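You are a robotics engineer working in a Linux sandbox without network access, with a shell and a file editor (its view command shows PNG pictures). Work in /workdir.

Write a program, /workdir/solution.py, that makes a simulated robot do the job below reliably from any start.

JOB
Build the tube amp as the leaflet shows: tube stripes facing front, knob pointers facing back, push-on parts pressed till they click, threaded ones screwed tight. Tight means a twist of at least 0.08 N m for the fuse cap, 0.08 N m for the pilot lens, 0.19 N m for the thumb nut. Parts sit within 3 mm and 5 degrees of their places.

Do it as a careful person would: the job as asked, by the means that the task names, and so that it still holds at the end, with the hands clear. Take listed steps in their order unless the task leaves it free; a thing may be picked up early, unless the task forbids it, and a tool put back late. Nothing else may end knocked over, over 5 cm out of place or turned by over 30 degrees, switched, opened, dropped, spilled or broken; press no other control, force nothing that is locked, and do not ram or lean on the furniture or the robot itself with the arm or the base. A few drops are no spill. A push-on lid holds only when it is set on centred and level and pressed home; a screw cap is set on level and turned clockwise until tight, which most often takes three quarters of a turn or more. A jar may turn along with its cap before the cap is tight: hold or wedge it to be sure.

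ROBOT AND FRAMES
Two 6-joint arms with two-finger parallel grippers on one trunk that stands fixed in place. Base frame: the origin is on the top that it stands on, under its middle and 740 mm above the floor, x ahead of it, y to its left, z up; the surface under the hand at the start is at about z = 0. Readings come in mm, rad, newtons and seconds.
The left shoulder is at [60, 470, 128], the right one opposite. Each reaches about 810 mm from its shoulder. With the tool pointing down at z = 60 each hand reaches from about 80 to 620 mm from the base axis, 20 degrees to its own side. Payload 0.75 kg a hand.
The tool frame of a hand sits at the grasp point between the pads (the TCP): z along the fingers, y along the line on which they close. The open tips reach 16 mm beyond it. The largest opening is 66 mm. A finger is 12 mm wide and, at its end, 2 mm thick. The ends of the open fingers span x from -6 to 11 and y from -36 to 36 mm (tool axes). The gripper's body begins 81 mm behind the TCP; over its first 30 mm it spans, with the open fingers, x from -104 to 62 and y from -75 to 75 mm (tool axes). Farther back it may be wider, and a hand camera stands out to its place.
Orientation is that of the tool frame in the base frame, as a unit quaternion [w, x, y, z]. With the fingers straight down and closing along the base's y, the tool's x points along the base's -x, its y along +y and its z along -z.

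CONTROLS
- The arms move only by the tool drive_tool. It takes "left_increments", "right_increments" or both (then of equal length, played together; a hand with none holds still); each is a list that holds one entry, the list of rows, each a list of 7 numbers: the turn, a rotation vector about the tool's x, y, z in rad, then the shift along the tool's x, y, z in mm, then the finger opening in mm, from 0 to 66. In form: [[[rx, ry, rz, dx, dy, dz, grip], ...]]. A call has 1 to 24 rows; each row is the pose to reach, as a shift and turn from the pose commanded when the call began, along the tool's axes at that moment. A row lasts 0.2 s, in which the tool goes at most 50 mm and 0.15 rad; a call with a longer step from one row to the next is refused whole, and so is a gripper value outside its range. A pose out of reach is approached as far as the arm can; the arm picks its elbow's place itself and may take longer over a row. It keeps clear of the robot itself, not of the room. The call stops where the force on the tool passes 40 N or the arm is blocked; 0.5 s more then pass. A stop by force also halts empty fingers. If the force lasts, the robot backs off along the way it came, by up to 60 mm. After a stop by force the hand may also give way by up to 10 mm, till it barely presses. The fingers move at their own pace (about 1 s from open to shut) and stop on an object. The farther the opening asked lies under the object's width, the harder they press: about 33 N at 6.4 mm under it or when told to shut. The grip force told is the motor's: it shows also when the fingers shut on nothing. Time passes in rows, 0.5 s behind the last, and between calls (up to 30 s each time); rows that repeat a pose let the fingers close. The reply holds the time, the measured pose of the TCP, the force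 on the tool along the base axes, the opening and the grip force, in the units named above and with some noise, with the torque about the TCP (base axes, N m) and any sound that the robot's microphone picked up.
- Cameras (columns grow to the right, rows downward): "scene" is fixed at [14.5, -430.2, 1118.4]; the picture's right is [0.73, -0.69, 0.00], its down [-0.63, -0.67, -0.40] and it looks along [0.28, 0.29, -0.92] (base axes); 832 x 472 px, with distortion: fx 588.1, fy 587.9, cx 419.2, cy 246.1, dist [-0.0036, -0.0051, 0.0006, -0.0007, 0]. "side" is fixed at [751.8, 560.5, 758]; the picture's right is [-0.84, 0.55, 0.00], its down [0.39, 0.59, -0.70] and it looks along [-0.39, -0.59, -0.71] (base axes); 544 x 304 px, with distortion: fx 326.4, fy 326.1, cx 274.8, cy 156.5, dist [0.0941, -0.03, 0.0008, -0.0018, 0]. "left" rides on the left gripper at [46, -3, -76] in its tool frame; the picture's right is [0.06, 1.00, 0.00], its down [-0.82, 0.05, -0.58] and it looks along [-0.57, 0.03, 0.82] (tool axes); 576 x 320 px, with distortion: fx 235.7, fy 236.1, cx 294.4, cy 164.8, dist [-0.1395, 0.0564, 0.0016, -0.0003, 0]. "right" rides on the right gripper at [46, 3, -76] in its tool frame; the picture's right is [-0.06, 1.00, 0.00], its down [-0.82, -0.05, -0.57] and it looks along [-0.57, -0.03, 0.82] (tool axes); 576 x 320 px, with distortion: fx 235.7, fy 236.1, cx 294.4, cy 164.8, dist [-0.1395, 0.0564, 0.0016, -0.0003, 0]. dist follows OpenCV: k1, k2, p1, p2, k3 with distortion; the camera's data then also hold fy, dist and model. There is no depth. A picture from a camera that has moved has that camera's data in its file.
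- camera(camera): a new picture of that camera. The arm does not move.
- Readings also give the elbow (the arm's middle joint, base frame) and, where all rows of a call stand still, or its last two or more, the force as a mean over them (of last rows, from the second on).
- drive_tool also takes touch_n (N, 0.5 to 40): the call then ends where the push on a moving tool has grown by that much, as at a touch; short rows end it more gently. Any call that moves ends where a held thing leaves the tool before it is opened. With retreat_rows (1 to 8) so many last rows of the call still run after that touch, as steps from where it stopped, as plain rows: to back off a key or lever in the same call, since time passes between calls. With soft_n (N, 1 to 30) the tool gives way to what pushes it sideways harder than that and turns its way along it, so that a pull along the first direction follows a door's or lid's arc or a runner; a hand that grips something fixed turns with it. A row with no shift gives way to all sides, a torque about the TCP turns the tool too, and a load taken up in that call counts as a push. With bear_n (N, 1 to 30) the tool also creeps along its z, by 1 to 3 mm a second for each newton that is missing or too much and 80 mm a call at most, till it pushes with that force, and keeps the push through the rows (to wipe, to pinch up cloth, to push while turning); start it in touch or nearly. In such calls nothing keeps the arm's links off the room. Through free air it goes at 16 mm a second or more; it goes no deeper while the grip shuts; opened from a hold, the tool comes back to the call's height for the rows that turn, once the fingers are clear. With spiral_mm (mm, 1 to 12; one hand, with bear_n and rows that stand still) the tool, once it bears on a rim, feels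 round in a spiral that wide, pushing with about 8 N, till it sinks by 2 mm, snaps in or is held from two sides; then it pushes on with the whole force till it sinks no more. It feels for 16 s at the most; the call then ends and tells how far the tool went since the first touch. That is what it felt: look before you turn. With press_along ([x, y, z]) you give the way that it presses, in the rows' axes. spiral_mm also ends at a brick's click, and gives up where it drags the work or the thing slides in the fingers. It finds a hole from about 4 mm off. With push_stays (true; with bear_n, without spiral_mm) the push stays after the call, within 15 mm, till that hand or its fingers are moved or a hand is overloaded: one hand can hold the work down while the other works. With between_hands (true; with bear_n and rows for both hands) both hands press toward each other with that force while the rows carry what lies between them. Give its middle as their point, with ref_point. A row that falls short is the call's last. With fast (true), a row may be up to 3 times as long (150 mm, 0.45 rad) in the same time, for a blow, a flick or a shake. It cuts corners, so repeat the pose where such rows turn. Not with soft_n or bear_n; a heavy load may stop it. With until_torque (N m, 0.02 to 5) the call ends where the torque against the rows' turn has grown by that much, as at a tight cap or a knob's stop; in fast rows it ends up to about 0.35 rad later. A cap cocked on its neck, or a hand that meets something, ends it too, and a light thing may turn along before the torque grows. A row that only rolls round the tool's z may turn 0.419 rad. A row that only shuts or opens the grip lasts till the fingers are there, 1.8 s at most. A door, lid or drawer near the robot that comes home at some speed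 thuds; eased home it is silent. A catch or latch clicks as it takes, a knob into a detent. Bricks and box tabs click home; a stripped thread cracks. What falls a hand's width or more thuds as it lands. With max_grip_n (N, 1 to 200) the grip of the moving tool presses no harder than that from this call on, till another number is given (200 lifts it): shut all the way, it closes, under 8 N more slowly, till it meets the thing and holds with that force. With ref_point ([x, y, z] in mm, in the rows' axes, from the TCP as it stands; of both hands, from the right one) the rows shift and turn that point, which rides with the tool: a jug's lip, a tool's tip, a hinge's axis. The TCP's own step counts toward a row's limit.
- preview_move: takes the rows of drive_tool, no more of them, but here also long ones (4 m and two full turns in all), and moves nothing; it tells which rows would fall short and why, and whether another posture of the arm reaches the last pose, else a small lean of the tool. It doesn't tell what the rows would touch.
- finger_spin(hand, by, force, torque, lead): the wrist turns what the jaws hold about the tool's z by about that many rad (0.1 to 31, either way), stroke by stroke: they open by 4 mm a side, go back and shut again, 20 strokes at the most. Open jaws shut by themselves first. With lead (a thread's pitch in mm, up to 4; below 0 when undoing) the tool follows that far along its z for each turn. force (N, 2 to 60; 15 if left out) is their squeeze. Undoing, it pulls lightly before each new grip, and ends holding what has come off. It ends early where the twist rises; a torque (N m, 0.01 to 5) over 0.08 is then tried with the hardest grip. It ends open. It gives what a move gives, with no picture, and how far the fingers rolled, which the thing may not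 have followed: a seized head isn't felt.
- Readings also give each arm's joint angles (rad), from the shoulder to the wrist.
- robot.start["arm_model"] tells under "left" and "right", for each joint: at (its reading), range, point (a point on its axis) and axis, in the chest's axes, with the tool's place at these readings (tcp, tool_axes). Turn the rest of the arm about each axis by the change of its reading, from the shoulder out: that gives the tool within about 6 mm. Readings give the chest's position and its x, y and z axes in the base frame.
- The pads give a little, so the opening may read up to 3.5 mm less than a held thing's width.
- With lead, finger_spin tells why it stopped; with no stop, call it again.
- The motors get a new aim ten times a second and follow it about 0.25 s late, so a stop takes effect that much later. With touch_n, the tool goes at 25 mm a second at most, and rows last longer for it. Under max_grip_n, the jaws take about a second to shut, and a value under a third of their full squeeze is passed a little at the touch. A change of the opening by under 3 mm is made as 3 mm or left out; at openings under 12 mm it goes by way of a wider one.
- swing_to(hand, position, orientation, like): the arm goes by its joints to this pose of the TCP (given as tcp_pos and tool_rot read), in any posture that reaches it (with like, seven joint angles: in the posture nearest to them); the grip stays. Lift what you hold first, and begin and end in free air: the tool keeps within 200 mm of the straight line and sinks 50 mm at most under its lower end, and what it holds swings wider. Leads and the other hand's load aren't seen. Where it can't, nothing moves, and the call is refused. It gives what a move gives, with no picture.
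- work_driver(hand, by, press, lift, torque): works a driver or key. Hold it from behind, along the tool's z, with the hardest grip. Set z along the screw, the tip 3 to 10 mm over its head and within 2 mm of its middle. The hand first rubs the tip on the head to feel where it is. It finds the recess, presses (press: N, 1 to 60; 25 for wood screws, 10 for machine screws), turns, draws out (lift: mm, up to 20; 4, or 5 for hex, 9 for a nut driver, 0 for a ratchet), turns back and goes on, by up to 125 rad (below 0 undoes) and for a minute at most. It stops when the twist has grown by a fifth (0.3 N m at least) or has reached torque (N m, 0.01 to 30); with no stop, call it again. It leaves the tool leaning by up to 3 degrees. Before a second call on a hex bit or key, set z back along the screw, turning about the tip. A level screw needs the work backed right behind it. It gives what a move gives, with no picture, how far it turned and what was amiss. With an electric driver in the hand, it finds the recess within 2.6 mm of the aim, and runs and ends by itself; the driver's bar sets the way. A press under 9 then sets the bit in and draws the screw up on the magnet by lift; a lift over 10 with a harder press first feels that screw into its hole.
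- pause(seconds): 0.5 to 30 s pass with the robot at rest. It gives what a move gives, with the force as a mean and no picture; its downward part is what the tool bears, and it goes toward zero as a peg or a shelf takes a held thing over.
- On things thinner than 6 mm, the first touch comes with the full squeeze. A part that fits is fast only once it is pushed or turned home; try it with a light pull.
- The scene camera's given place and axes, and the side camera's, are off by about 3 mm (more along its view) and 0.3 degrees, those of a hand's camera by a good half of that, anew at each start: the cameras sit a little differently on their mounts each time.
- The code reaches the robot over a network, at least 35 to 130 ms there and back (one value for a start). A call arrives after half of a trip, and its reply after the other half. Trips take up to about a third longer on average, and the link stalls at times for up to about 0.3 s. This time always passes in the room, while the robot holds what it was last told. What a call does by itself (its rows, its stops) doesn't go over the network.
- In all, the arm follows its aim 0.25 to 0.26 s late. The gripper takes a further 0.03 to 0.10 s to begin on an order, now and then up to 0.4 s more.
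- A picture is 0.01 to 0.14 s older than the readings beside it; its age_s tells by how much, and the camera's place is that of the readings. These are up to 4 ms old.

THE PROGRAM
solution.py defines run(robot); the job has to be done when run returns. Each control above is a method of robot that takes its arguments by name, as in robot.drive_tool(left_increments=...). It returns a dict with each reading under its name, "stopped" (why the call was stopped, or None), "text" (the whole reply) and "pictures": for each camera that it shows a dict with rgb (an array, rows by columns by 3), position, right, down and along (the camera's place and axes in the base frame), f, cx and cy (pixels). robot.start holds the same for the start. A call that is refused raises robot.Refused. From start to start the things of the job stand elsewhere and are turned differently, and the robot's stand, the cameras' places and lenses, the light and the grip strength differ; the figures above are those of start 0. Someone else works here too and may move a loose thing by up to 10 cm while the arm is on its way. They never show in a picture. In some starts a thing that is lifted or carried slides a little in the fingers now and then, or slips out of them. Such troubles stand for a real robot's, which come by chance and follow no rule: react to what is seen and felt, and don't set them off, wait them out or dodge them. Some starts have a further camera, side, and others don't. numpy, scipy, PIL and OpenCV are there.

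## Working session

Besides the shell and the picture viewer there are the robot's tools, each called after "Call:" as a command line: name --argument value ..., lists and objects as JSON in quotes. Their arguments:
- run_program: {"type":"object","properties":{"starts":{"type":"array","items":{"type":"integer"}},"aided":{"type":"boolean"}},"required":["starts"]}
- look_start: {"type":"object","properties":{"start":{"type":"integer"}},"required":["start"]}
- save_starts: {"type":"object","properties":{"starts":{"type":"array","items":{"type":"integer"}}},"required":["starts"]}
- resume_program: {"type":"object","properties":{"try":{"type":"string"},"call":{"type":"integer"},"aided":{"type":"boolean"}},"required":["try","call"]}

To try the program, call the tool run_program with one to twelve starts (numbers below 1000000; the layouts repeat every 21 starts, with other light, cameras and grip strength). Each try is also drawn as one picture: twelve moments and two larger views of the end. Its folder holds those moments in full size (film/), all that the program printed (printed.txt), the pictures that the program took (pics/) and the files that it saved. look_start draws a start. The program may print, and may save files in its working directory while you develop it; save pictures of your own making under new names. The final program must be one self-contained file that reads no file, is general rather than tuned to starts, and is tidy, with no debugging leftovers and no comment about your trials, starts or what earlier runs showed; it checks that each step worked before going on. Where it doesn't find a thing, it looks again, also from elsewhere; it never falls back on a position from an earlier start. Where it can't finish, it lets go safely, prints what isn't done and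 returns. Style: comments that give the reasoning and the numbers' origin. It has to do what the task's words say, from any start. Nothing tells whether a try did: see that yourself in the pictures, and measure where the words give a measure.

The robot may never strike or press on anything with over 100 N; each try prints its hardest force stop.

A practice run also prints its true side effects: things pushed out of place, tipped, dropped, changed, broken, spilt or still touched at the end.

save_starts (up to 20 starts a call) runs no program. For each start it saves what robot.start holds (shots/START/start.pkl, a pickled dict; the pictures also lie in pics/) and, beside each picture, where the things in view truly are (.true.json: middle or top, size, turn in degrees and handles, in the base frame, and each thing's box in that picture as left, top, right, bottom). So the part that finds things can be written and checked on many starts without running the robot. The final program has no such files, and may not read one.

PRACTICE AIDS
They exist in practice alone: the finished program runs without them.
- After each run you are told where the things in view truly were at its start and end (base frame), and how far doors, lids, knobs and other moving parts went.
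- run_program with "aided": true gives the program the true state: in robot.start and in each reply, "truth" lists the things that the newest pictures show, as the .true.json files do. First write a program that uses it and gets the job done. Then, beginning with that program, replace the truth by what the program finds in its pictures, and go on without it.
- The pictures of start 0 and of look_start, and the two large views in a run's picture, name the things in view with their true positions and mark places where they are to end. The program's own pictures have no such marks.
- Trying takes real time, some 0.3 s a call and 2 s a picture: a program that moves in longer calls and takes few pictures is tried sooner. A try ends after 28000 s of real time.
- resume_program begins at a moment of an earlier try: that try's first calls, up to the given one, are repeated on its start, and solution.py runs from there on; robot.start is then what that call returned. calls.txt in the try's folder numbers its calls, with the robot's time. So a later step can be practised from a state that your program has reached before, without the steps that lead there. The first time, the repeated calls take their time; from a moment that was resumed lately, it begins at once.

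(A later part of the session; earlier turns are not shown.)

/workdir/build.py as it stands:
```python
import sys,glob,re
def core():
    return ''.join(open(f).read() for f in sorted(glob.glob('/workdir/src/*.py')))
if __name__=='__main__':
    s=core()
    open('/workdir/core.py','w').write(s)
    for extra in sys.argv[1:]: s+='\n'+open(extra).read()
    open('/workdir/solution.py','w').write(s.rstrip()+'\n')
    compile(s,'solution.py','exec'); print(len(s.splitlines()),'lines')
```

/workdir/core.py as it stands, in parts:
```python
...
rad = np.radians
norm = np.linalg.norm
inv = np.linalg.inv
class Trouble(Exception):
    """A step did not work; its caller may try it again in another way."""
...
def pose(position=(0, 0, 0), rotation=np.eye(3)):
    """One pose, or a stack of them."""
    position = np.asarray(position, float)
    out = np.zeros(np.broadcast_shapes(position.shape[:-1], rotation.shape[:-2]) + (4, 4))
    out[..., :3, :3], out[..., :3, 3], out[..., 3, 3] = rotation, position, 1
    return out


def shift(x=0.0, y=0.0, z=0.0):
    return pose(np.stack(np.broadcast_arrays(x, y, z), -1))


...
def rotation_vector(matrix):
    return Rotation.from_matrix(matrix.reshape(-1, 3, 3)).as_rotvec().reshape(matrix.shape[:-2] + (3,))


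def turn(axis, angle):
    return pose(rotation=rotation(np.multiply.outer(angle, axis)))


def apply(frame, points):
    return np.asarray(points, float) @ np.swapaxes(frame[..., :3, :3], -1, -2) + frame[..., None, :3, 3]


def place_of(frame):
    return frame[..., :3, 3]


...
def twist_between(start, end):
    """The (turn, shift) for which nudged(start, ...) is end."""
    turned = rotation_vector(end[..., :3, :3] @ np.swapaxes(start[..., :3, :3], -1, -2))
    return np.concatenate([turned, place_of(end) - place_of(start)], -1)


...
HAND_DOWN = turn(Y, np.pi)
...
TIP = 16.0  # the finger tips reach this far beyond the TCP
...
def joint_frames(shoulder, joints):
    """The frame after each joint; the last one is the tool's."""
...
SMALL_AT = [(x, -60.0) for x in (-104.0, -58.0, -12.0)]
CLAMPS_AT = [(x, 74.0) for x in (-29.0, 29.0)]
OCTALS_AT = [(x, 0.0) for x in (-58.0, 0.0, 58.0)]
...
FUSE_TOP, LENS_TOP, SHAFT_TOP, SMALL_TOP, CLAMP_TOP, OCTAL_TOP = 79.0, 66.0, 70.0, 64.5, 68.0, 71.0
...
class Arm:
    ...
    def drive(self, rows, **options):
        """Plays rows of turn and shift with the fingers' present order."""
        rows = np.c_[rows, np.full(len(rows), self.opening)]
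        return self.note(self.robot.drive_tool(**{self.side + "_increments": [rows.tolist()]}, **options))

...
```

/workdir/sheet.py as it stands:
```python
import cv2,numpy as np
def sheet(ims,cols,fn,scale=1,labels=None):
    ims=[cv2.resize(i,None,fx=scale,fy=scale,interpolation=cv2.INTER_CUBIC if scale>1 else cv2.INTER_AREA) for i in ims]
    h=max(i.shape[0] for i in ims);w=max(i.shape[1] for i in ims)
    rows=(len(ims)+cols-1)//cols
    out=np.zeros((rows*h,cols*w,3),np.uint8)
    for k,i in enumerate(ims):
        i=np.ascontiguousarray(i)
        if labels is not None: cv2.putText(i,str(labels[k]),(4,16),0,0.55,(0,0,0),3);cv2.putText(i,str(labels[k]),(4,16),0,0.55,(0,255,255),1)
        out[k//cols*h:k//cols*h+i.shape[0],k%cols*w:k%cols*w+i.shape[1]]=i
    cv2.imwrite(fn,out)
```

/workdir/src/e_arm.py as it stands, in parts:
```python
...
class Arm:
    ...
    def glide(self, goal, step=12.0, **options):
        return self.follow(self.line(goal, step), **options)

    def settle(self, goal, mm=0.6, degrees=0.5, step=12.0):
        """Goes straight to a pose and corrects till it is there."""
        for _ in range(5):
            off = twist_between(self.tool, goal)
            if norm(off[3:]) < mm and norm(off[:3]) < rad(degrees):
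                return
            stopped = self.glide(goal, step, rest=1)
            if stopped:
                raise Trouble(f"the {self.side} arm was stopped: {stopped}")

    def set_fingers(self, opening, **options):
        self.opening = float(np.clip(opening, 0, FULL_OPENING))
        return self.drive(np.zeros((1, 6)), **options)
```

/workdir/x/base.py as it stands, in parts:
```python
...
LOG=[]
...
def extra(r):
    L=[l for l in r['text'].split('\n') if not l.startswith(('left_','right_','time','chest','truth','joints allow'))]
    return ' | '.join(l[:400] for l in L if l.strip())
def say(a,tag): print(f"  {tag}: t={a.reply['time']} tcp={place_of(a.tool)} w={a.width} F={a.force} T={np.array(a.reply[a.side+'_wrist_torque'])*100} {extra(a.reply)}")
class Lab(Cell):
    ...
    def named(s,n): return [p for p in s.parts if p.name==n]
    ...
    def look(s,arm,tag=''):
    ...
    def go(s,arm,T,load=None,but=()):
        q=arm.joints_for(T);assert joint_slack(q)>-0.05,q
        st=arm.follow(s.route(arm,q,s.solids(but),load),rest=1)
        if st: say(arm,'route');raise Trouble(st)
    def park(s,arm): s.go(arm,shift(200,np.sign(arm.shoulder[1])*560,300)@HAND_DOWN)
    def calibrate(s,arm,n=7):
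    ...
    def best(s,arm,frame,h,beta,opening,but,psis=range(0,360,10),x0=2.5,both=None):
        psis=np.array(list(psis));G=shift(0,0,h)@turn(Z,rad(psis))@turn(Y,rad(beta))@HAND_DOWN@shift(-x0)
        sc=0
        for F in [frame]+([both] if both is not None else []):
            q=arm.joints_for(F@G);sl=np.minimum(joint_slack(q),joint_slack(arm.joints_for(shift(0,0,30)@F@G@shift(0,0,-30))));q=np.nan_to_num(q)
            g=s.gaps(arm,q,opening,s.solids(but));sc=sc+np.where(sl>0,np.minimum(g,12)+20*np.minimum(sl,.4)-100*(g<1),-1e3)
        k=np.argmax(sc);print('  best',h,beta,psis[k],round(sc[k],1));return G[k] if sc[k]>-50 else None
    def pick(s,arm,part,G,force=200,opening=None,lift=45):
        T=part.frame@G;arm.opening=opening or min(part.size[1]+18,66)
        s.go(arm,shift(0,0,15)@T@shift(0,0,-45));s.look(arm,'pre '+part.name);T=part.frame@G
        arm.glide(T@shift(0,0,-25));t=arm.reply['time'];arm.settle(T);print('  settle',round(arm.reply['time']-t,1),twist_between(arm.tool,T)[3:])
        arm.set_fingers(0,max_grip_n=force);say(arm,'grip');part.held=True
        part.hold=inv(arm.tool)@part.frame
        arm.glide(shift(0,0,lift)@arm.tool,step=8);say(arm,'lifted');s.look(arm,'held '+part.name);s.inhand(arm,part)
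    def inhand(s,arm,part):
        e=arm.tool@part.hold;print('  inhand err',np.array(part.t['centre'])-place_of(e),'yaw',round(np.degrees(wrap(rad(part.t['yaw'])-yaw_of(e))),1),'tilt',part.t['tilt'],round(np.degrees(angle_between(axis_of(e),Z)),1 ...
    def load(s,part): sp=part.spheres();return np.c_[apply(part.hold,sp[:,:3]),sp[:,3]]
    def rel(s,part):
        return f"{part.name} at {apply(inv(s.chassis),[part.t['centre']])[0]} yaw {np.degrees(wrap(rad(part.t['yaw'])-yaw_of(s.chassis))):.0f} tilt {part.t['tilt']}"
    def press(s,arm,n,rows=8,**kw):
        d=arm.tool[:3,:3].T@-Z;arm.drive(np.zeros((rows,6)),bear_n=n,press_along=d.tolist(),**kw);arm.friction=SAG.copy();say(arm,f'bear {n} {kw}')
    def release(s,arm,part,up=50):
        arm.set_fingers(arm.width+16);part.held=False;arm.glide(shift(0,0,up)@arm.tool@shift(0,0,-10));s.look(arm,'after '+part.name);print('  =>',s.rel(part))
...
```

```bash
cd /workdir; sed -i "s/'truth','joints allow'))\]/'truth','stops so')) and 'joints allow' not in l]/" x/base.py; sed -E "s/ ?(left|right) joints allow[^|]*//; s/\| stops so far[^|]*//; s/the force on the tool changed by as much.*/TOUCH/" runs/011_start4/printed.txt | head -95
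```

```text
KNOB (0, 0, 0)
  best 14 0 240 35.8
  settle 5.5 [ 0.8 -0.3  0.8]
  grip: t=61.6 tcp=[ 244.8 -326.5   29.7] w=20.7 F=[-5.5 -2.8 -0.4] T=[  8. -22.   3.]
  lifted: t=63.4 tcp=[ 244.8 -327.3   75.3] w=20.7 F=[-0.6  0.2 -7. ] T=[ 20. -15.   0.]
  inhand err [ 0.1  1.9 -0.2] yaw 0.1 tilt 0 0.6
  inhand err [-2.1  0.1 -0.1] yaw -0.3 tilt 1 0.6
   amp knob at [ 34.8 -73.3  83. ] yaw 0 tilt 0
  touch: t=73.1 tcp=[ 233.7 -109.2   91. ] w=20.7 F=[-1.  -2.3 -1.8] T=[ 37. -21.  -2.]| stopped in row 6 (right hand): TOUCH
   amp knob at [ 34.8 -73.3  78. ] yaw 0 tilt 0
  bear 10 {}: t=75.5 tcp=[ 234.6 -108.6   81.7] w=20.7 F=[ 1.9  2.4 18. ] T=[-34.   5.   1.]
   amp knob at [ 33.9 -72.2  69. ] yaw 0 tilt 1
  bear 20 {}: t=77.9 tcp=[ 234.7 -108.6   81.5] w=20.7 F=[ 0.4 -0.9 24.2] T=[-48.  12.   6.]
   amp knob at [ 33.9 -72.2  69. ] yaw 0 tilt 1
  bear 30 {}: t=80.3 tcp=[ 234.  -109.    75.5] w=19.7 F=[-1.1 -6.1 36.8] T=[-66.  28.   1.]| heard: snap
   amp knob at [ 33.9 -72.2  68. ] yaw -7 tilt 1
  => amp knob at [ 33.9 -72.2  68. ] yaw -7 tilt 0
KNOB (2, 0, 0)
  best 14 0 40 35.8
  settle 5.5 [1.3 0.7 0.8]
  grip: t=100.3 tcp=[ 306.9 -328.2   30.5] w=20.9 F=[-0.1 -0.6 -0.3] T=[ 12. -15.  -1.]
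  lifted: t=102.1 tcp=[ 306.4 -328.6   75.6] w=20.9 F=[ 0.  -2.3 -6.7] T=[ 16. -22.  -2.]
  inhand err [-0.9 -0.9  0.6] yaw 0.0 tilt 0 0.3
  inhand err [-1.8  0.3 -0.1] yaw -0.1 tilt 1 0.6
   amp knob at [ 74.9 -73.8  83. ] yaw 0 tilt 0
  touch: t=109.1 tcp=[ 239.3 -153.8   92.3] w=20.9 F=[-4.  -3.9 -2.3] T=[ 23. -19.   1.]| stopped in row 5 (right hand): TOUCH
   amp knob at [ 76.9 -74.   79. ] yaw 0 tilt 0
  bear 10 {}: t=111.5 tcp=[ 240.2 -152.4   92.2] w=20.9 F=[ 0.1 -0.4  8.2] T=[  0. -13.   8.]
   amp knob at [ 74.9 -73.8  79. ] yaw 0 tilt 1
  bear 20 {}: t=114.0 tcp=[ 240.1 -152.5   92.1] w=20.9 F=[-1.3 -3.2 22.4] T=[-32.  11.   8.]
   amp knob at [ 74.9 -73.8  79. ] yaw 0 tilt 1
  bear 30 {}: t=116.3 tcp=[ 240.9 -149.9   75.8] w=20.9 F=[-0.4 -3.7 30. ] T=[-48.  25.   8.]| heard: snap
   amp knob at [ 73.  -72.6  68. ] yaw 2 tilt 0
  => amp knob at [ 73.  -72.6  68. ] yaw 2 tilt 0
KNOB (0, 0, 8)
  best 14 0 140 35.8
  settle 3.5 [ 0.4 -0.3  0.3]
  grip: t=133.7 tcp=[ 365.  -323.9   31. ] w=20.9 F=[-1.4 -1.2 -0.3] T=[ 10. -18.   4.]
  lifted: t=135.5 tcp=[ 364.4 -325.5   74.9] w=20.9 F=[-1.  -0.2 -5.9] T=[ 16. -24.   0.]
  inhand err [ 1.5  2.2 -0.2] yaw -0.7 tilt 0 0.3
  inhand err [1.6 0.7 0.1] yaw -0.3 tilt 0 0.2
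   amp knob at [112.4 -70.1  82. ] yaw 8 tilt 0
  touch: t=147.6 tcp=[ 243.8 -186.1   92.7] w=20.9 F=[-0.3 -0.5 -0.8] T=[ 19. -21.   3.]| stopped in row 5 (right hand): TOUCH
   amp knob at [112.3 -71.1  79. ] yaw 8 tilt 0
  bear 10 {}: t=150.0 tcp=[ 244.4 -184.5   85.2] w=20.9 F=[ 2.   0.  19.1] T=[-36.  21.   1.]
   amp knob at [111.3 -71.   72. ] yaw 8 tilt 13
  bear 20 {}: t=152.4 tcp=[ 244.  -184.3   84.6] w=20.9 F=[-0.3 -2.9 23.1] T=[-39.  21.   6.]
   amp knob at [111.3 -71.   71. ] yaw 7 tilt 12
  bear 30 {}: t=154.8 tcp=[ 244.5 -183.4   75.9] w=20.4 F=[-3.3 -6.7 29.5] T=[-48.  24.   8.]| heard: snap
   amp knob at [112.2 -72.1  68. ] yaw 3 tilt 1
  => amp knob at [112.2 -72.1  68. ] yaw 3 tilt 0
SMALL 25 (0, 0, 0)
  best 16 25 110 20.0
  best 16 25 220 20.0
  settle 1.4 [0.2 0.2 0.3]
  grip: t=211.6 tcp=[234.6 313.2  52.4] w=19.0 F=[2.1 0.9 6.7] T=[15.  6. -8.]
  lifted: t=213.4 tcp=[234.9 313.6  97.4] w=19.0 F=[-0.5 -0.6 -6.1] T=[-12. -23.   6.]
  inhand err [-0.4  0.5 -0.5] yaw -0.9 tilt 1 0.1
  inhand err [-3.9  3.2 -0.3] yaw 0.9 tilt 0 0.5
   small tube at [-105.8  -63.    97. ] yaw 111 tilt 1
  touch: t=230.9 tcp=[236.6  28.8 101.5] w=19.0 F=[-0.7  3.2 -1.3] T=[-30.   1.  -4.]| stopped in row 9 (left hand): TOUCH
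   small tube at [-104.7  -62.1   87. ] yaw 111 tilt 1
  bear 10 {}: t=233.4 tcp=[237.4  27.3 101. ] w=19.0 F=[0.  2.1 9.9] T=[-21.   0.  -7.]
   small tube at [-103.6  -61.2   87. ] yaw 111 tilt 1
  bear 20 {}: t=235.8 tcp=[237.1  27.5 100.1] w=19.0 F=[-5.1 10.5 21.5] T=[  4. -21.  -3.]| heard: snap
   small tube at [-103.6  -61.2   86. ] yaw 112 tilt 1
  bear 30 {}: t=238.2 tcp=[238.3  26.5  97.8] w=18.5 F=[-0.1  1.5 -2.3] T=[-45. -14. -13.]| stopped in row 8 (left hand): the force on the tool passed its limit at 45 N (the readings are from after the stop); the commanded pose is now the measured one
   small tube at [-103.6  -61.2   86. ] yaw 112 tilt 0
  => small tube at [-103.6  -61.2   86. ] yaw 112 tilt 0
SMALL 40 (2, 0, 0)
  best 16 40 280 20.0
  best 16 40 280 12.4
  settle 5.6 [ 0.  -0.4  1.3]
  grip: t=252.8 tcp=[228.9 250.2  51.7] w=19.5 F=[-3.8  5.1  4.1] T=[ 18. -17.  10.]
  lifted: t=254.7 tcp=[228.3 251.7  96.5] w=19.5 F=[ 0.7 -0.8 -7.4] T=[-17.   4. -18.]
  inhand err [-0.5  0.3 -0.9] yaw -0.6 tilt 0 0.1
  inhand err [ 1.2  1.  -0.8] yaw -1.1 tilt 0 0.4
   small tube at [-55.2 -58.4  95. ] yaw 0 tilt 1
  touch: t=266.7 tcp=[238.9 -19.8 106.9] w=19.5 F=[-0.2 -6.7  1.7] T=[11. -4.  6.]| stopped in row 3 (left hand): TOUCH
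   small tube at [-56.2 -58.3  93. ] yaw 0 tilt 1
  bear 10 {}: t=269.1 tcp=[239.4 -21.3 106.7] w=19.5 F=[-1.6 -9.  13. ] T=[37.  5. 21.]
   small tube at [-54.1 -57.5  93. ] yaw -1 tilt 2
  bear 20 {}: t=271.5 tcp=[240.8 -22.9 106.8] w=19.5 F=[-2.2 -6.8 21.8] T=[45.  9. 22.]
   small tube at [-52.  -55.7  93. ] yaw -1 tilt 2
  bear 30 {}: t=273.9 tcp=[242.8 -25.8 106.1] w=19.7 F=[-3.8 -6.8 32.3] T=[57. 14. 29.]
   small tube at [-48.8 -53.9  93. ] yaw -2 tilt 0
  => small tube at [-38.  -22.8  66. ] yaw -38 tilt 91
SMALL -40 (0, 0, 0)
  best 16 -40 70 20.0
  best 16 -40 40 20.0
  settle 5.5 [-0.8 -0.7  0.6]
  grip: t=292.0 tcp=[231.5 188.4  55.1] w=18.8 F=[-1.8  4.1  2.3] T=[ 4. -1.  5.]
  lifted: t=293.8 tcp=[231.3 190.7 100.7] w=18.8 F=[ 0.5 -0.5 -6.1] T=[-15.   4. -20.]
  inhand err [ 0.1 -0.5 -0.5] yaw -0.2 tilt 1 0.4
  inhand err [ 1.1 -1.8  0.2] yaw -0.2 tilt 0 0.5
```

```bash
cd /workdir && cat > x/e2.py <<'E'
def run2(robot):
    c=Lab(robot);L,R=c.L,c.R
    c.park(L)
    rng=np.random.default_rng(0)
    for T in(shift(300,-80,200)@HAND_DOWN,shift(300,-330,100)@turn(Z,1)@HAND_DOWN,shift(330,40,220)@turn(X,.6)@turn(Z,.5)@HAND_DOWN):
        c.go(R,T);cq=R.joints.copy();rec=[]
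        for k in range(44):
            if k<36:
                s=[1,-1,1][k//12];d=s*np.array([1,4,2,1.2,1.2,1.2])*1e-3
            else: d=np.zeros(6)
            P=joint_frames(R.shoulder,np.array([cq,cq+d]))[-1];r=inv(P[0])@P[1];cq=cq+d
            R.drive(np.r_[rotation_vector(r[:3,:3]),place_of(r)][None])
            rec.append((cq.copy(),R.joints.copy(),np.array(R.reply['right_joint angles'])[[0,1,3,4,5,6]],R.reply['time']))
        LOG.append(rec)
E
python3 build.py x/base.py x/e2.py
```

```text
843 lines
```

Call:
run_program --starts '[4]' --aided true

```text
start 4: the program ran to its end; ended at 124 s after 136 calls; force stops 0; side effects: none; picture: runs/012_start4/film.png
truly, at the start (base frame, mm): amp chassis middle [304.0, -70.0, 90.0], turned -85.0 degrees; tube guard middle [343.0, -455.0, 24.0], turned 1.0 degrees; small tube middle [233.0, 313.0, 38.0], turned -92.0 degrees; tube shield middle [361.0, 307.0, 39.0], turned -92.0 degrees; small tube middle [231.0, 251.0, 38.0], turned -92.0 degrees; tube shield middle [376.0, 247.0, 23.0], turned 32.0 degrees; small tube middle [228.0, 189.0, 38.0], turned -92.0 degrees; tube shield middle [356.0, 183.0, 39.0], turned -92.0 degrees; power tube middle [295.0, 248.0, 56.0], turned -67.0 degrees; power tube middle [292.0, 186.0, 56.0], turned -127.0 degrees; rectifier tube middle [306.0, 463.0, 15.0], turned 103.0 degrees; filter capacitor middle [415.0, 327.0, 22.0], turned 141.0 degrees; filter capacitor middle [421.0, 212.0, 46.0], turned -92.0 degrees; amp knob middle [246.0, -329.0, 17.0], turned -139.0 degrees; amp knob middle [306.0, -327.0, 17.0], turned -59.0 degrees; amp knob middle [366.0, -326.0, 17.0], turned -19.0 degrees
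truly, at the end (base frame, mm): amp chassis middle [304.0, -70.0, 90.0], turned -85.0 degrees; tube guard middle [343.0, -455.0, 24.0], turned 1.0 degrees; small tube middle [233.0, 313.0, 38.0], turned -92.0 degrees; tube shield middle [361.0, 307.0, 39.0], turned -92.0 degrees; small tube middle [231.0, 251.0, 38.0], turned -92.0 degrees; tube shield middle [376.0, 247.0, 23.0], turned 32.0 degrees; small tube middle [228.0, 189.0, 38.0], turned -92.0 degrees; tube shield middle [356.0, 183.0, 39.0], turned -92.0 degrees; power tube middle [295.0, 248.0, 56.0], turned -67.0 degrees; power tube middle [292.0, 186.0, 56.0], turned -127.0 degrees; rectifier tube middle [306.0, 463.0, 15.0], turned 103.0 degrees; filter capacitor middle [415.0, 327.0, 22.0], turned 141.0 degrees; filter capacitor middle [421.0, 212.0, 46.0], turned -92.0 degrees; amp knob middle [246.0, -329.0, 17.0], turned -139.0 degrees; amp knob middle [306.0, -327.0, 17.0], turned -59.0 degrees; amp knob middle [366.0, -326.0, 17.0], turned -19.0 degrees
```

```bash
cd /workdir && cat > t3.py <<'E'
from dv import *
L=pickle.load(open(sorted(glob.glob('runs/*_start4/log.pkl'))[-1],'rb'))
im=np.full((3*300,6*280,3),255,np.uint8)
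for i,rec in enumerate(L):
    c,q,r=(np.array([x[k] for x in rec]) for k in range(3))
    for j in range(6):
        k=[10,4,7,10,10,10][j]*1000
        for arr,col in((c,(0,0,0)),(q,(0,0,255)),(r,(255,0,0))):
            cv2.polylines(im,[np.c_[j*280+np.arange(len(arr))*6,i*300+230-(arr[:,j]-(c if arr is c else q)[0,j])*k].astype(np.int32)],False,col)
cv2.imwrite('v/a.png',im)
E
python3 t3.py
```

```text
(no output)
```

View /workdir/v/a.png

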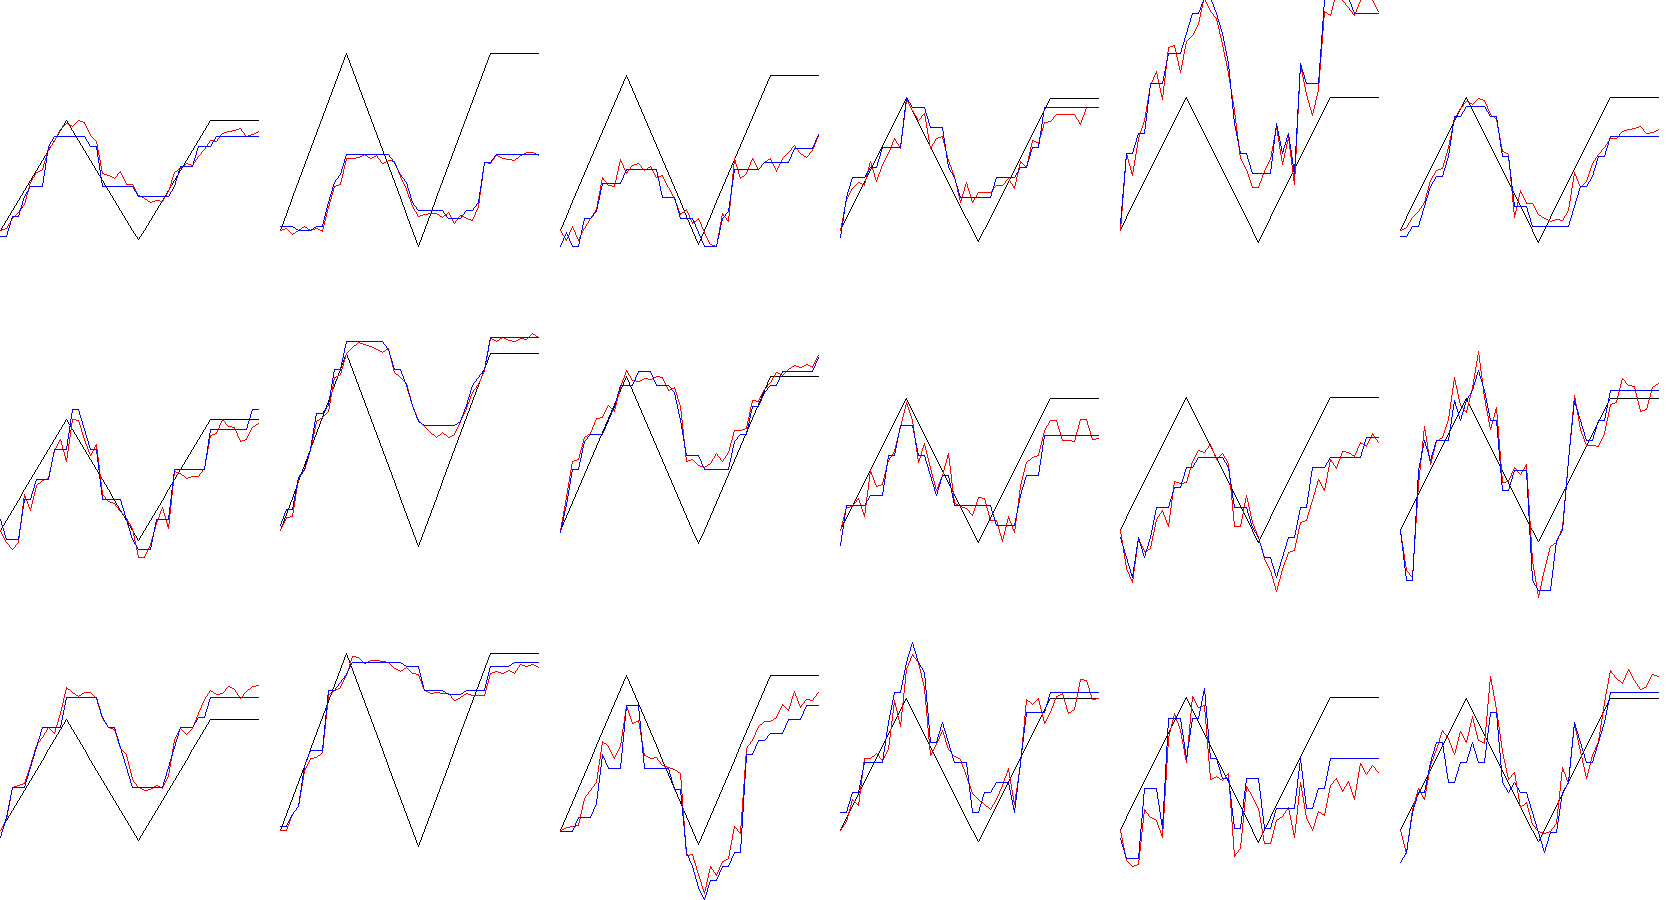

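```bash
cd /workdir
python3 - <<'E'
s=open('src/e_arm.py').read()
a=s.index("    def settle");b=s.index("    def set_fingers")
s=s[:a]+'''    def settle(self, goal, point=(0, 0, 0), across=1.0, upright=1.8):
        """Goes straight to a pose and corrects till a point of the tool is within these mm of its place.
        Each move ends about 1 mm off by chance, so finer limits only mean more tries."""
        for _ in range(7):
            off = (apply(self.tool, [point]) - apply(goal, [point]))[0]
            if norm(off[:2]) < across and abs(off[2]) < upright and norm(twist_between(self.tool, goal)[:3]) < rad(1):
                return
            # The shoulder has the most friction, and leaving the height as it is mostly spares it a reversal.
            stopped = self.glide(shift(z=off[2] * (abs(off[2]) < upright)) @ goal, rest=1)
            if stopped:
                raise Trouble(f"the {self.side} arm was stopped: {stopped}")

'''+s[b:]
open('src/e_arm.py','w').write(s)
E
cat >> x/base.py <<'E'
def put(c,arm,p,seat,top,G2=None,off=(0,0,0),spiral=4,forces=(12,18,24),up=60):
    c.look(arm,'held');p.hold[:3,3]=apply(inv(arm.tool),[p.t['centre']])[0] if 0 else p.hold[:3,3]
    goal=c.chassis@shift(seat[0]+off[0],seat[1]+off[1],top+p.size[2]/2)@turn(Z,rad(off[2]))
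    if G2 is not None: goal=goal@G2@p.hold
    T=goal@inv(p.hold)
    c.go(arm,shift(0,0,25)@T,c.load(p));c.look(arm,'hover '+p.name);c.inhand(arm,p)
    p.hold[:3,3]=apply(inv(arm.tool),[p.t['centre']])[0];T=goal@inv(p.hold);tip=apply(p.hold,[[0,0,-p.size[2]/2]])[0]
    arm.glide(shift(0,0,12)@T);t=arm.reply['time'];arm.settle(shift(0,0,4)@T,tip);print('  settle',round(arm.reply['time']-t,1));c.look(arm,'near '+p.name);print('  ',c.rel(p))
    ok=False
    for k,n in enumerate(forces):
        c.press(arm,n,rows=4 if spiral and k==0 else 10,**({'spiral_mm':spiral} if spiral and k==0 else {}));ok='snap' in arm.reply['text'];c.look(arm,'pressed');print('  ',c.rel(p))
        if ok: break
    c.release(arm,p,up);return ok
def tips(c,arm,p,beta,opening,forces=(15,22,28,34)):
    F=pose(p.t['centre']);G=c.best(arm,F,p.size[2]/2+3,beta,opening,[p],x0=2)
    if G is None: return
    T=F@G@shift(0,0,-TIP);arm.opening=opening;c.go(arm,shift(0,0,25)@T);arm.glide(shift(0,0,8)@T);arm.settle(T,(2,0,TIP))
    for n in forces:
        c.press(arm,n,rows=10);ok='snap' in arm.reply['text'];c.look(arm,'tips');print('  ',c.rel(p))
        if ok: break
    arm.glide(shift(0,0,40)@arm.tool);c.look(arm,'after tips');print('  =>',c.rel(p))
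E
cat > x/e1.py <<'E'
def run2(robot):
    c=Lab(robot);L,R=c.L,c.R
    c.park(R);c.calibrate(L)
    def one(p,at,top,h,beta,keyed=False,off=(0,0,0),forces=(12,18,24),tipb=25,tipo=0):
        print(p.name.upper(),beta,off);op=p.size[0]+16;S=c.chassis@shift(*at,top-8+p.size[2]/2)
        G=c.best(L,p.frame,h,beta,op,[p],both=S if keyed else None);G2=None if keyed else c.best(L,S,h,beta,op,[p])
        if G is None or(G2 is None and not keyed): return
        try:
            c.pick(L,p,G)
            if not put(c,L,p,at,top,G2,off,forces=forces): tips(c,L,p,tipb,tipo)
        except Trouble as e: print('TROUBLE',e)
    t=c.named('small tube')
    one(t[0],SMALL_AT[0],SMALL_TOP,16,25,off=(3,2,0));one(t[1],SMALL_AT[1],SMALL_TOP,16,30,forces=(5,),tipo=8)
    s=[p for p in c.named('tube shield') if p.t['tilt']<5]
    one(s[0],SMALL_AT[0],114,18,45);one(s[1],SMALL_AT[1],114,18,-45,forces=(6,),tipo=18)
    p=[p for p in c.named('filter capacitor') if p.t['tilt']<5][0];one(p,CLAMPS_AT[0],CLAMP_TOP,24,45)
    b=c.named('power tube');one(b[0],OCTALS_AT[0],OCTAL_TOP,30,25,True);one(b[1],OCTALS_AT[1],OCTAL_TOP,30,25,True,off=(0,0,6),tipo=8)
E
python3 build.py x/base.py x/e1.py
```

```text
869 lines
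```

Call:
run_program --starts '[4]' --aided true

```text
start 4: the program crashed; ended at 218 s after 126 calls; force stops 0; side effects: amp shield2 is still touched; picture: runs/013_start4/film.png
truly, at the start (base frame, mm): amp chassis middle [304.0, -70.0, 90.0], turned -85.0 degrees; tube guard middle [343.0, -455.0, 24.0], turned 1.0 degrees; small tube middle [233.0, 313.0, 38.0], turned -92.0 degrees; tube shield middle [361.0, 307.0, 39.0], turned -92.0 degrees; small tube middle [231.0, 251.0, 38.0], turned -92.0 degrees; tube shield middle [376.0, 247.0, 23.0], turned 32.0 degrees; small tube middle [228.0, 189.0, 38.0], turned -92.0 degrees; tube shield middle [356.0, 183.0, 39.0], turned -92.0 degrees; power tube middle [295.0, 248.0, 56.0], turned -67.0 degrees; power tube middle [292.0, 186.0, 56.0], turned -127.0 degrees; rectifier tube middle [306.0, 463.0, 15.0], turned 103.0 degrees; filter capacitor middle [415.0, 327.0, 22.0], turned 141.0 degrees; filter capacitor middle [421.0, 212.0, 46.0], turned -92.0 degrees; amp knob middle [246.0, -329.0, 17.0], turned -139.0 degrees; amp knob middle [306.0, -327.0, 17.0], turned -59.0 degrees; amp knob middle [366.0, -326.0, 17.0], turned -19.0 degrees
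truly, at the end (base frame, mm): amp chassis middle [304.0, -70.0, 90.0], turned -85.0 degrees; tube guard middle [343.0, -455.0, 24.0], turned 1.0 degrees; small tube middle [235.0, 28.0, 86.0], turned 25.0 degrees; tube shield middle [235.0, 28.0, 89.0], turned -41.0 degrees; small tube middle [207.0, 2.0, 69.0], turned -126.0 degrees; tube shield middle [376.0, 247.0, 23.0], turned 32.0 degrees; small tube middle [228.0, 189.0, 38.0], turned -92.0 degrees; tube shield middle [201.0, 6.0, 71.0], turned 53.0 degrees; power tube middle [294.0, 248.0, 56.0], turned -67.0 degrees; power tube middle [292.0, 186.0, 56.0], turned -127.0 degrees; rectifier tube middle [306.0, 463.0, 15.0], turned 103.0 degrees; filter capacitor middle [415.0, 327.0, 22.0], turned 141.0 degrees; filter capacitor middle [421.0, 212.0, 46.0], turned -92.0 degrees; amp knob middle [246.0, -329.0, 17.0], turned -139.0 degrees; amp knob middle [306.0, -327.0, 17.0], turned -59.0 degrees; amp knob middle [366.0, -326.0, 17.0], turned -19.0 degrees
4}: t=197.8 tcp=[244.7 -23.9 116.7] w=28.1 F=[0.2 3.7 0.3] T=[ -2.   8. -14.] the left tool went since the first touch: [0.7, -2.3, -11.7] | heard: pop | stopped in row 4 (left hand): it sank and bears again, or is held from two sides; the commanded pose is now the measured one
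   tube shield at [-54.3 -59.5  99. ] yaw 85 tilt 2
  => tube shield at [-85.7 -96.9  71. ] yaw 138 tilt 90
  best 34.0 25 200 16.7
  bear 15 {}: t=211.8 tcp=[192.    3.2 101.1] w=19.0 F=[-2.6 -2.1 17.8] T=[35. 11. 11.] 
   tube shield at [-85.7 -96.9  71. ] yaw 138 tilt 90
  bear 22 {}: t=214.6 tcp=[192.    3.  101.1] w=19.5 F=[-4.1  0.2 24.8] T=[61. 15. 17.] 
   tube shield at [-85.7 -96.9  71. ] yaw 138 tilt 90
  bear 28 {}: t=217.4 tcp=[191.    1.6 101.5] w=19.6 F=[-5.5 -4.  32.9] T=[77. 19. 24.] 
   tube shield at [-84.8 -98.   71. ] yaw 138 tilt 90
Traceback (most recent call last):
  File "solution.py", line 829, in run
    try: run2(robot)
         ~~~~^^^^^^^
  File "solution.py", line 867, in run2
    one(s[0],SMALL_AT[0],114,18,45);one(s[1],SMALL_AT[1],114,18,-45,forces=(6,),tipo=18)
                                    ~~~^^^^^^^^^^^^^^^^^^^^^^^^^^^^^^^^^^^^^^^^^^^^^^^^^
  File "solution.py", line 862, in one
    if not put(c,L,p,at,top,G2,off,forces=forces): tips(c,L,p,tipb,tipo)
                                                   ~~~~^^^^^^^^^^^^^^^^^
  File "solution.py", line 849, in tips
    c.press(arm,n,rows=10);ok='snap' in arm.reply['text'];c.look(arm,'tips');print('  ',c.rel(p))
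    ~~~~~~~^^^^^^^^^^^^^^^
  File "solution.py", line 825, in press
    d=arm.tool[:3,:3].T@-Z;arm.drive(np.zeros((rows,6)),bear_n=n,press_along=d.tolist(),**kw);arm.friction=SAG.copy();say(arm,f'bear {n} {kw}')
                           ~~~~~~~~~^^^^^^^^^^^^^^^^^^^^^^^^^^^^^^^^^^^^^^^^^^^^^^^^^^^^^^^^^
  File "solution.py", line 590, in drive
    return self.note(self.robot.drive_tool(**{self.side + "_increments": [rows.tolist()]}, **options))
                     ~~~~~~~~~~~~~~~~~~~~~^^^^^^^^^^^^^^^^^^^^^^^^^^^^^^^^^^^^^^^^^^^^^^^^^^^^^^^^^^^
Refused: 34 is not a number from 1 to 30
```

```bash
cd /workdir && cat > pr.sh <<'E'
#!/bin/bash
# prints the newest (or given) run's output
f=${1:-$(ls -d runs/* | tail -1)}; cat $f/printed.txt
E
chmod +x pr.sh; ./pr.sh | grep -v "lifted\|inhand\|best" | head -62
```

```text
SMALL TUBE 25 (3, 2, 0)
  settle 1.4 [0.  0.6 0.7]
  grip: t=48.4 tcp=[234.6 312.8  52.1] w=18.9 F=[3.4 0.4 7.1] T=[ 11.   8. -12.] 
  settle 1.1
   small tube at [-100.3  -57.5   97. ] yaw 110 tilt 0
  bear 12 {'spiral_mm': 4}: t=72.0 tcp=[237.   27.7 100.4] w=18.9 F=[-1.  -0.1 -0.8] T=[-12.  -6.   2.] the left tool went since the first touch: [-4.7, 4.6, -7.0] | heard: snap | stopped in row 4 (left hand): it sank and bears again, or is held from two sides; the commanded pose is now the measured one
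   small tube at [-103.6  -61.2   86. ] yaw 110 tilt 0
  => small tube at [-103.6  -61.2   86. ] yaw 110 tilt 0
SMALL TUBE 30 (0, 0, 0)
  settle 2.4 [-0.  -0.3  0.5]
  grip: t=82.8 tcp=[227.4 250.5  52.2] w=19.5 F=[-2.   5.6  4.8] T=[-4. 14.  1.] 
  settle 4.1
   small tube at [-57.2 -58.2  95. ] yaw 10 tilt 1
  bear 5 {'spiral_mm': 4}: t=103.5 tcp=[232.8 -16.9 101.5] w=19.5 F=[ 0.3 -2.2  2.7] T=[20.  5.  8.] the left tool went since the first touch: [-5.5, 5.1, -5.8] | stopped in row 4 (left hand): it sank and bears again, or is held from two sides; the commanded pose is now the measured one
   small tube at [-58.6 -62.1  87. ] yaw 10 tilt 4
  => small tube at [-57.5 -61.2  87. ] yaw 7 tilt 0
  bear 15 {}: t=114.5 tcp=[233.2 -15.1 126.6] w=7.1 F=[-1.8 -1.8 18.5] T=[30.  6. 11.] heard: snap
   small tube at [-56.4 -60.3  86. ] yaw 6 tilt 4
  => small tube at [-57.5 -61.2  86. ] yaw 6 tilt 0
TUBE SHIELD 45 (0, 0, 0)
  settle 1.5 [ 0.5 -0.4  1.3]
  grip: t=131.9 tcp=[361.3 309.2  52.2] w=27.2 F=[2.6 0.6 3.8] T=[10. 12. -7.] 
  settle 1.0
   tube shield at [-103.5  -59.2  152. ] yaw 22 tilt 2
  bear 12 {'spiral_mm': 4}: t=150.0 tcp=[236.1  27.6 107.8] w=26.7 F=[-1.6  0.1  0.1] T=[  0. -21.  16.] the left tool went since the first touch: [0.4, 0.5, -2.0] | stopped in row 4 (left hand): it sank and bears again, or is held from two sides; the commanded pose is now the measured one
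   tube shield at [-105.6  -61.    96. ] yaw 20 tilt 2
  bear 18 {}: t=152.8 tcp=[235.9  22.4  98.6] w=26.3 F=[-1.5  6.  20.2] T=[ 13.  21. -14.] 
   tube shield at [-102.6  -61.3   88. ] yaw 19 tilt 2
  bear 24 {}: t=155.6 tcp=[235.3  20.8  96.6] w=26.0 F=[-5.1 12.6 29.4] T=[ 18.  26. -10.] 
   tube shield at [-101.6  -61.4   88. ] yaw 18 tilt 4
  => tube shield at [-103.6  -61.2   89. ] yaw 39 tilt 0
TUBE SHIELD -45 (0, 0, 0)
  settle 1.4 [ 0.9 -0.4  0.9]
  grip: t=175.5 tcp=[353.1 182.5  57.5] w=28.1 F=[2.6 0.1 5.5] T=[ 21. -10.  -6.] 
  settle 3.1
   tube shield at [-59.4 -60.1 148. ] yaw 88 tilt 1
  bear 6 {'spiral_mm': 4}: t=197.8 tcp=[244.7 -23.9 116.7] w=28.1 F=[0.2 3.7 0.3] T=[ -2.   8. -14.] the left tool went since the first touch: [0.7, -2.3, -11.7] | heard: pop | stopped in row 4 (left hand): it sank and bears again, or is held from two sides; the commanded pose is now the measured one
   tube shield at [-54.3 -59.5  99. ] yaw 85 tilt 2
  => tube shield at [-85.7 -96.9  71. ] yaw 138 tilt 90
  bear 15 {}: t=211.8 tcp=[192.    3.2 101.1] w=19.0 F=[-2.6 -2.1 17.8] T=[35. 11. 11.] 
   tube shield at [-85.7 -96.9  71. ] yaw 138 tilt 90
  bear 22 {}: t=214.6 tcp=[192.    3.  101.1] w=19.5 F=[-4.1  0.2 24.8] T=[61. 15. 17.] 
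   tube shield at [-85.7 -96.9  71. ] yaw 138 tilt 90
  bear 28 {}: t=217.4 tcp=[191.    1.6 101.5] w=19.6 F=[-5.5 -4.  32.9] T=[77. 19. 24.] 
   tube shield at [-84.8 -98.   71. ] yaw 138 tilt 90
Traceback (most recent call last):
  File "solution.py", line 829, in run
    try: run2(robot)
         ~~~~^^^^^^^
  File "solution.py", line 867, in run2
    one(s[0],SMALL_AT[0],114,18,45);one(s[1],SMALL_AT[1],114,18,-45,forces=(6,),tipo=18)
                                    ~~~^^^^^^^^^^^^^^^^^^^^^^^^^^^^^^^^^^^^^^^^^^^^^^^^^
  File "solution.py", line 862, in one
    if not put(c,L,p,at,top,G2,off,forces=forces): tips(c,L,p,tipb,tipo)
                                                   ~~~~^^^^^^^^^^^^^^^^^
  File "solution.py", line 849, in tips
    c.press(arm,n,rows=10);ok='snap' in arm.reply['text'];c.look(arm,'tips');print('  ',c.rel(p))
    ~~~~~~~^^^^^^^^^^^^^^^
```

```bash
cd /workdir && cat > t3.py <<'E'
from dv import *
for r in('004_start2','005_start2'):
    L=pickle.load(open(f'runs/{r}/log.pkl','rb'));print([(i,l[0]) for i,l in enumerate(L) if 'chas' not in l[0]])
L=pickle.load(open(f'runs/004_start2/log.pkl','rb'))
ims=[l[2]['pictures'][l[1]]['rgb'][::-1,::-1,::-1] for l in L[:12] if l[1]!='scene']
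sheet(ims,3,'v/a.png',1,list(range(12)))
E
python3 t3.py
```

```text
[(0, 'leaf0'), (1, 'leaf1'), (2, 'sc'), (3, 'board'), (4, 'board2'), (6, 'tubes')]
[(0, 'leaf'), (1, 'leaf'), (2, 'leaf'), (3, 'leaf'), (4, 'leaf'), (5, 'leaf'), (28, 'sc'), (29, 'sc')]
```

View /workdir/v/a.png

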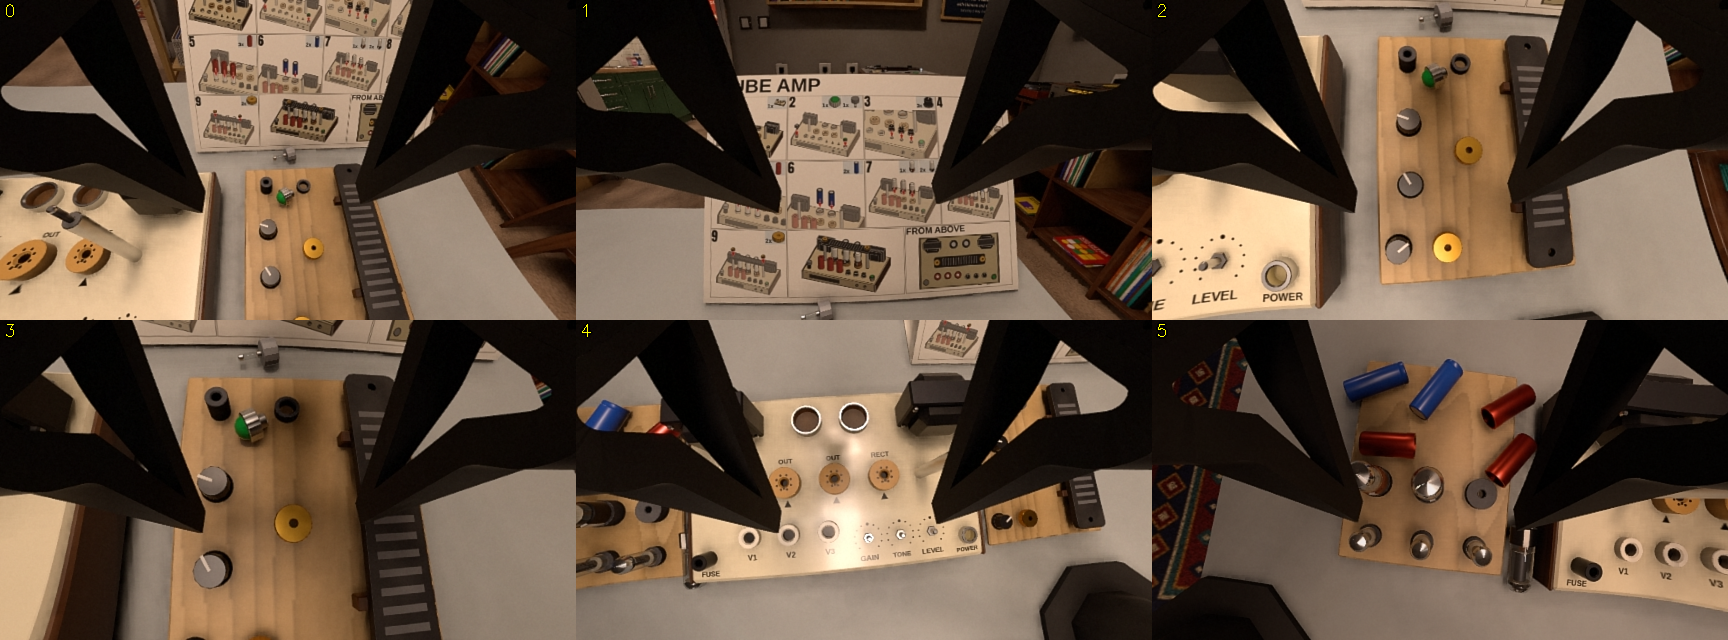

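```bash
cd /workdir && cat > t3.py <<'E'
from dv import *
L=pickle.load(open(f'runs/005_start2/log.pkl','rb'))
ims=[l[2]['pictures'][l[1]]['rgb'][::-1,::-1,::-1] for l in L[:6]]
sheet(ims,3,'v/a.png',1.1,list(range(12)))
E
python3 t3.py
```

```text
(no output)
```

View /workdir/v/a.png

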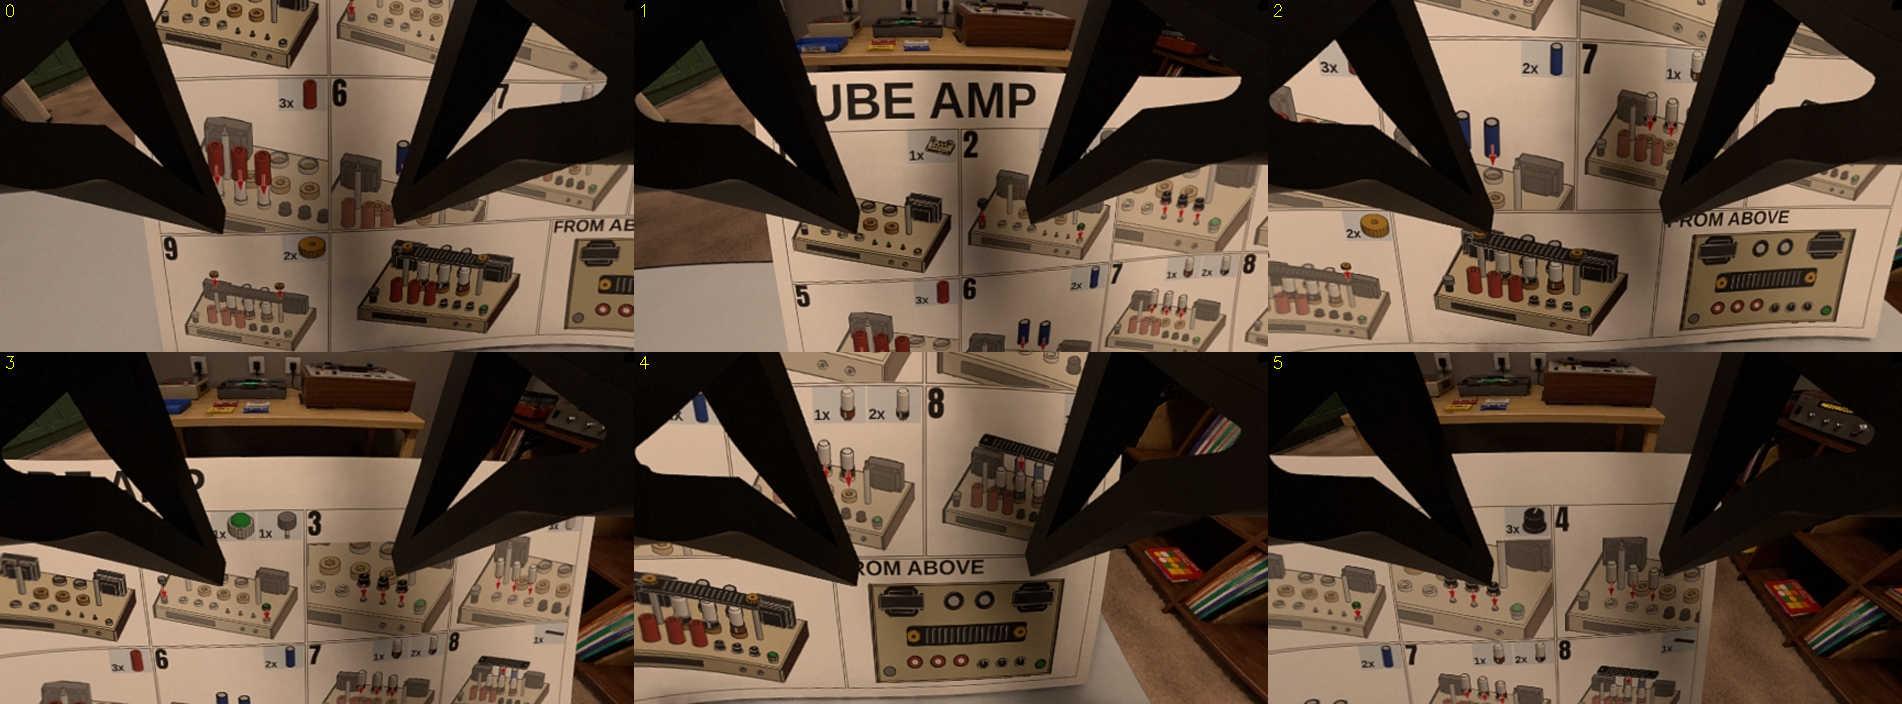

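```bash
cd /workdir && python3 - <<'E'
s=open('x/base.py').read()
s=s.replace("forces=(15,22,28,34)):","forces=(15,22,30,0)):").replace("        c.press(arm,n,rows=10);ok='snap' in arm.reply['text'];c.look(arm,'tips')","        if n: c.press(arm,n,rows=10)\n        else: arm.glide(shift(0,0,-14)@arm.tool,step=1);say(arm,'push')\n        ok='snap' in arm.reply['text'];c.look(arm,'tips')")
s=s.replace("    return ' | '.join(l[:400] for l in L if l.strip())","    return ' | '.join(l[:400].split('; the commanded')[0] for l in L if l.strip())")
s=s.replace("c.look(arm,'pressed');print('  ',c.rel(p))","c.look(arm,'pressed');print('     ',c.rel(p)[len(p.name):])")
s=s.replace(";print('  best',h,beta,psis[k],round(sc[k],1))","").replace("say(arm,'lifted');","").replace(";s.inhand(arm,part)","").replace(";c.inhand(arm,p)","").replace(";print('  settle',round(arm.reply['time']-t,1),twist_between(arm.tool,T)[3:])","").replace(";print('  settle',round(arm.reply['time']-t,1))","")
open('x/base.py','w').write(s)
s=open('x/e1.py').read()
s=s.replace("tipb=25,tipo=0):","tipb=25,tipo=0,spiral=4):").replace("forces=forces):","spiral,forces):").replace("off=(3,2,0));one(t[1],SMALL_AT[1],SMALL_TOP,16,30,forces=(5,),tipo=8)","spiral=0);one(t[1],SMALL_AT[1],SMALL_TOP,16,30,tipo=8)")
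s=s.replace("114,18,45);","114,18,45,spiral=0,forces=(3,3,3),tipo=17);").replace("forces=(6,),tipo=18)","forces=(3,3,3),spiral=0,tipo=17)")
open('x/e1.py','w').write(s)
E
python3 build.py x/base.py x/e1.py
```

```text
871 lines
```

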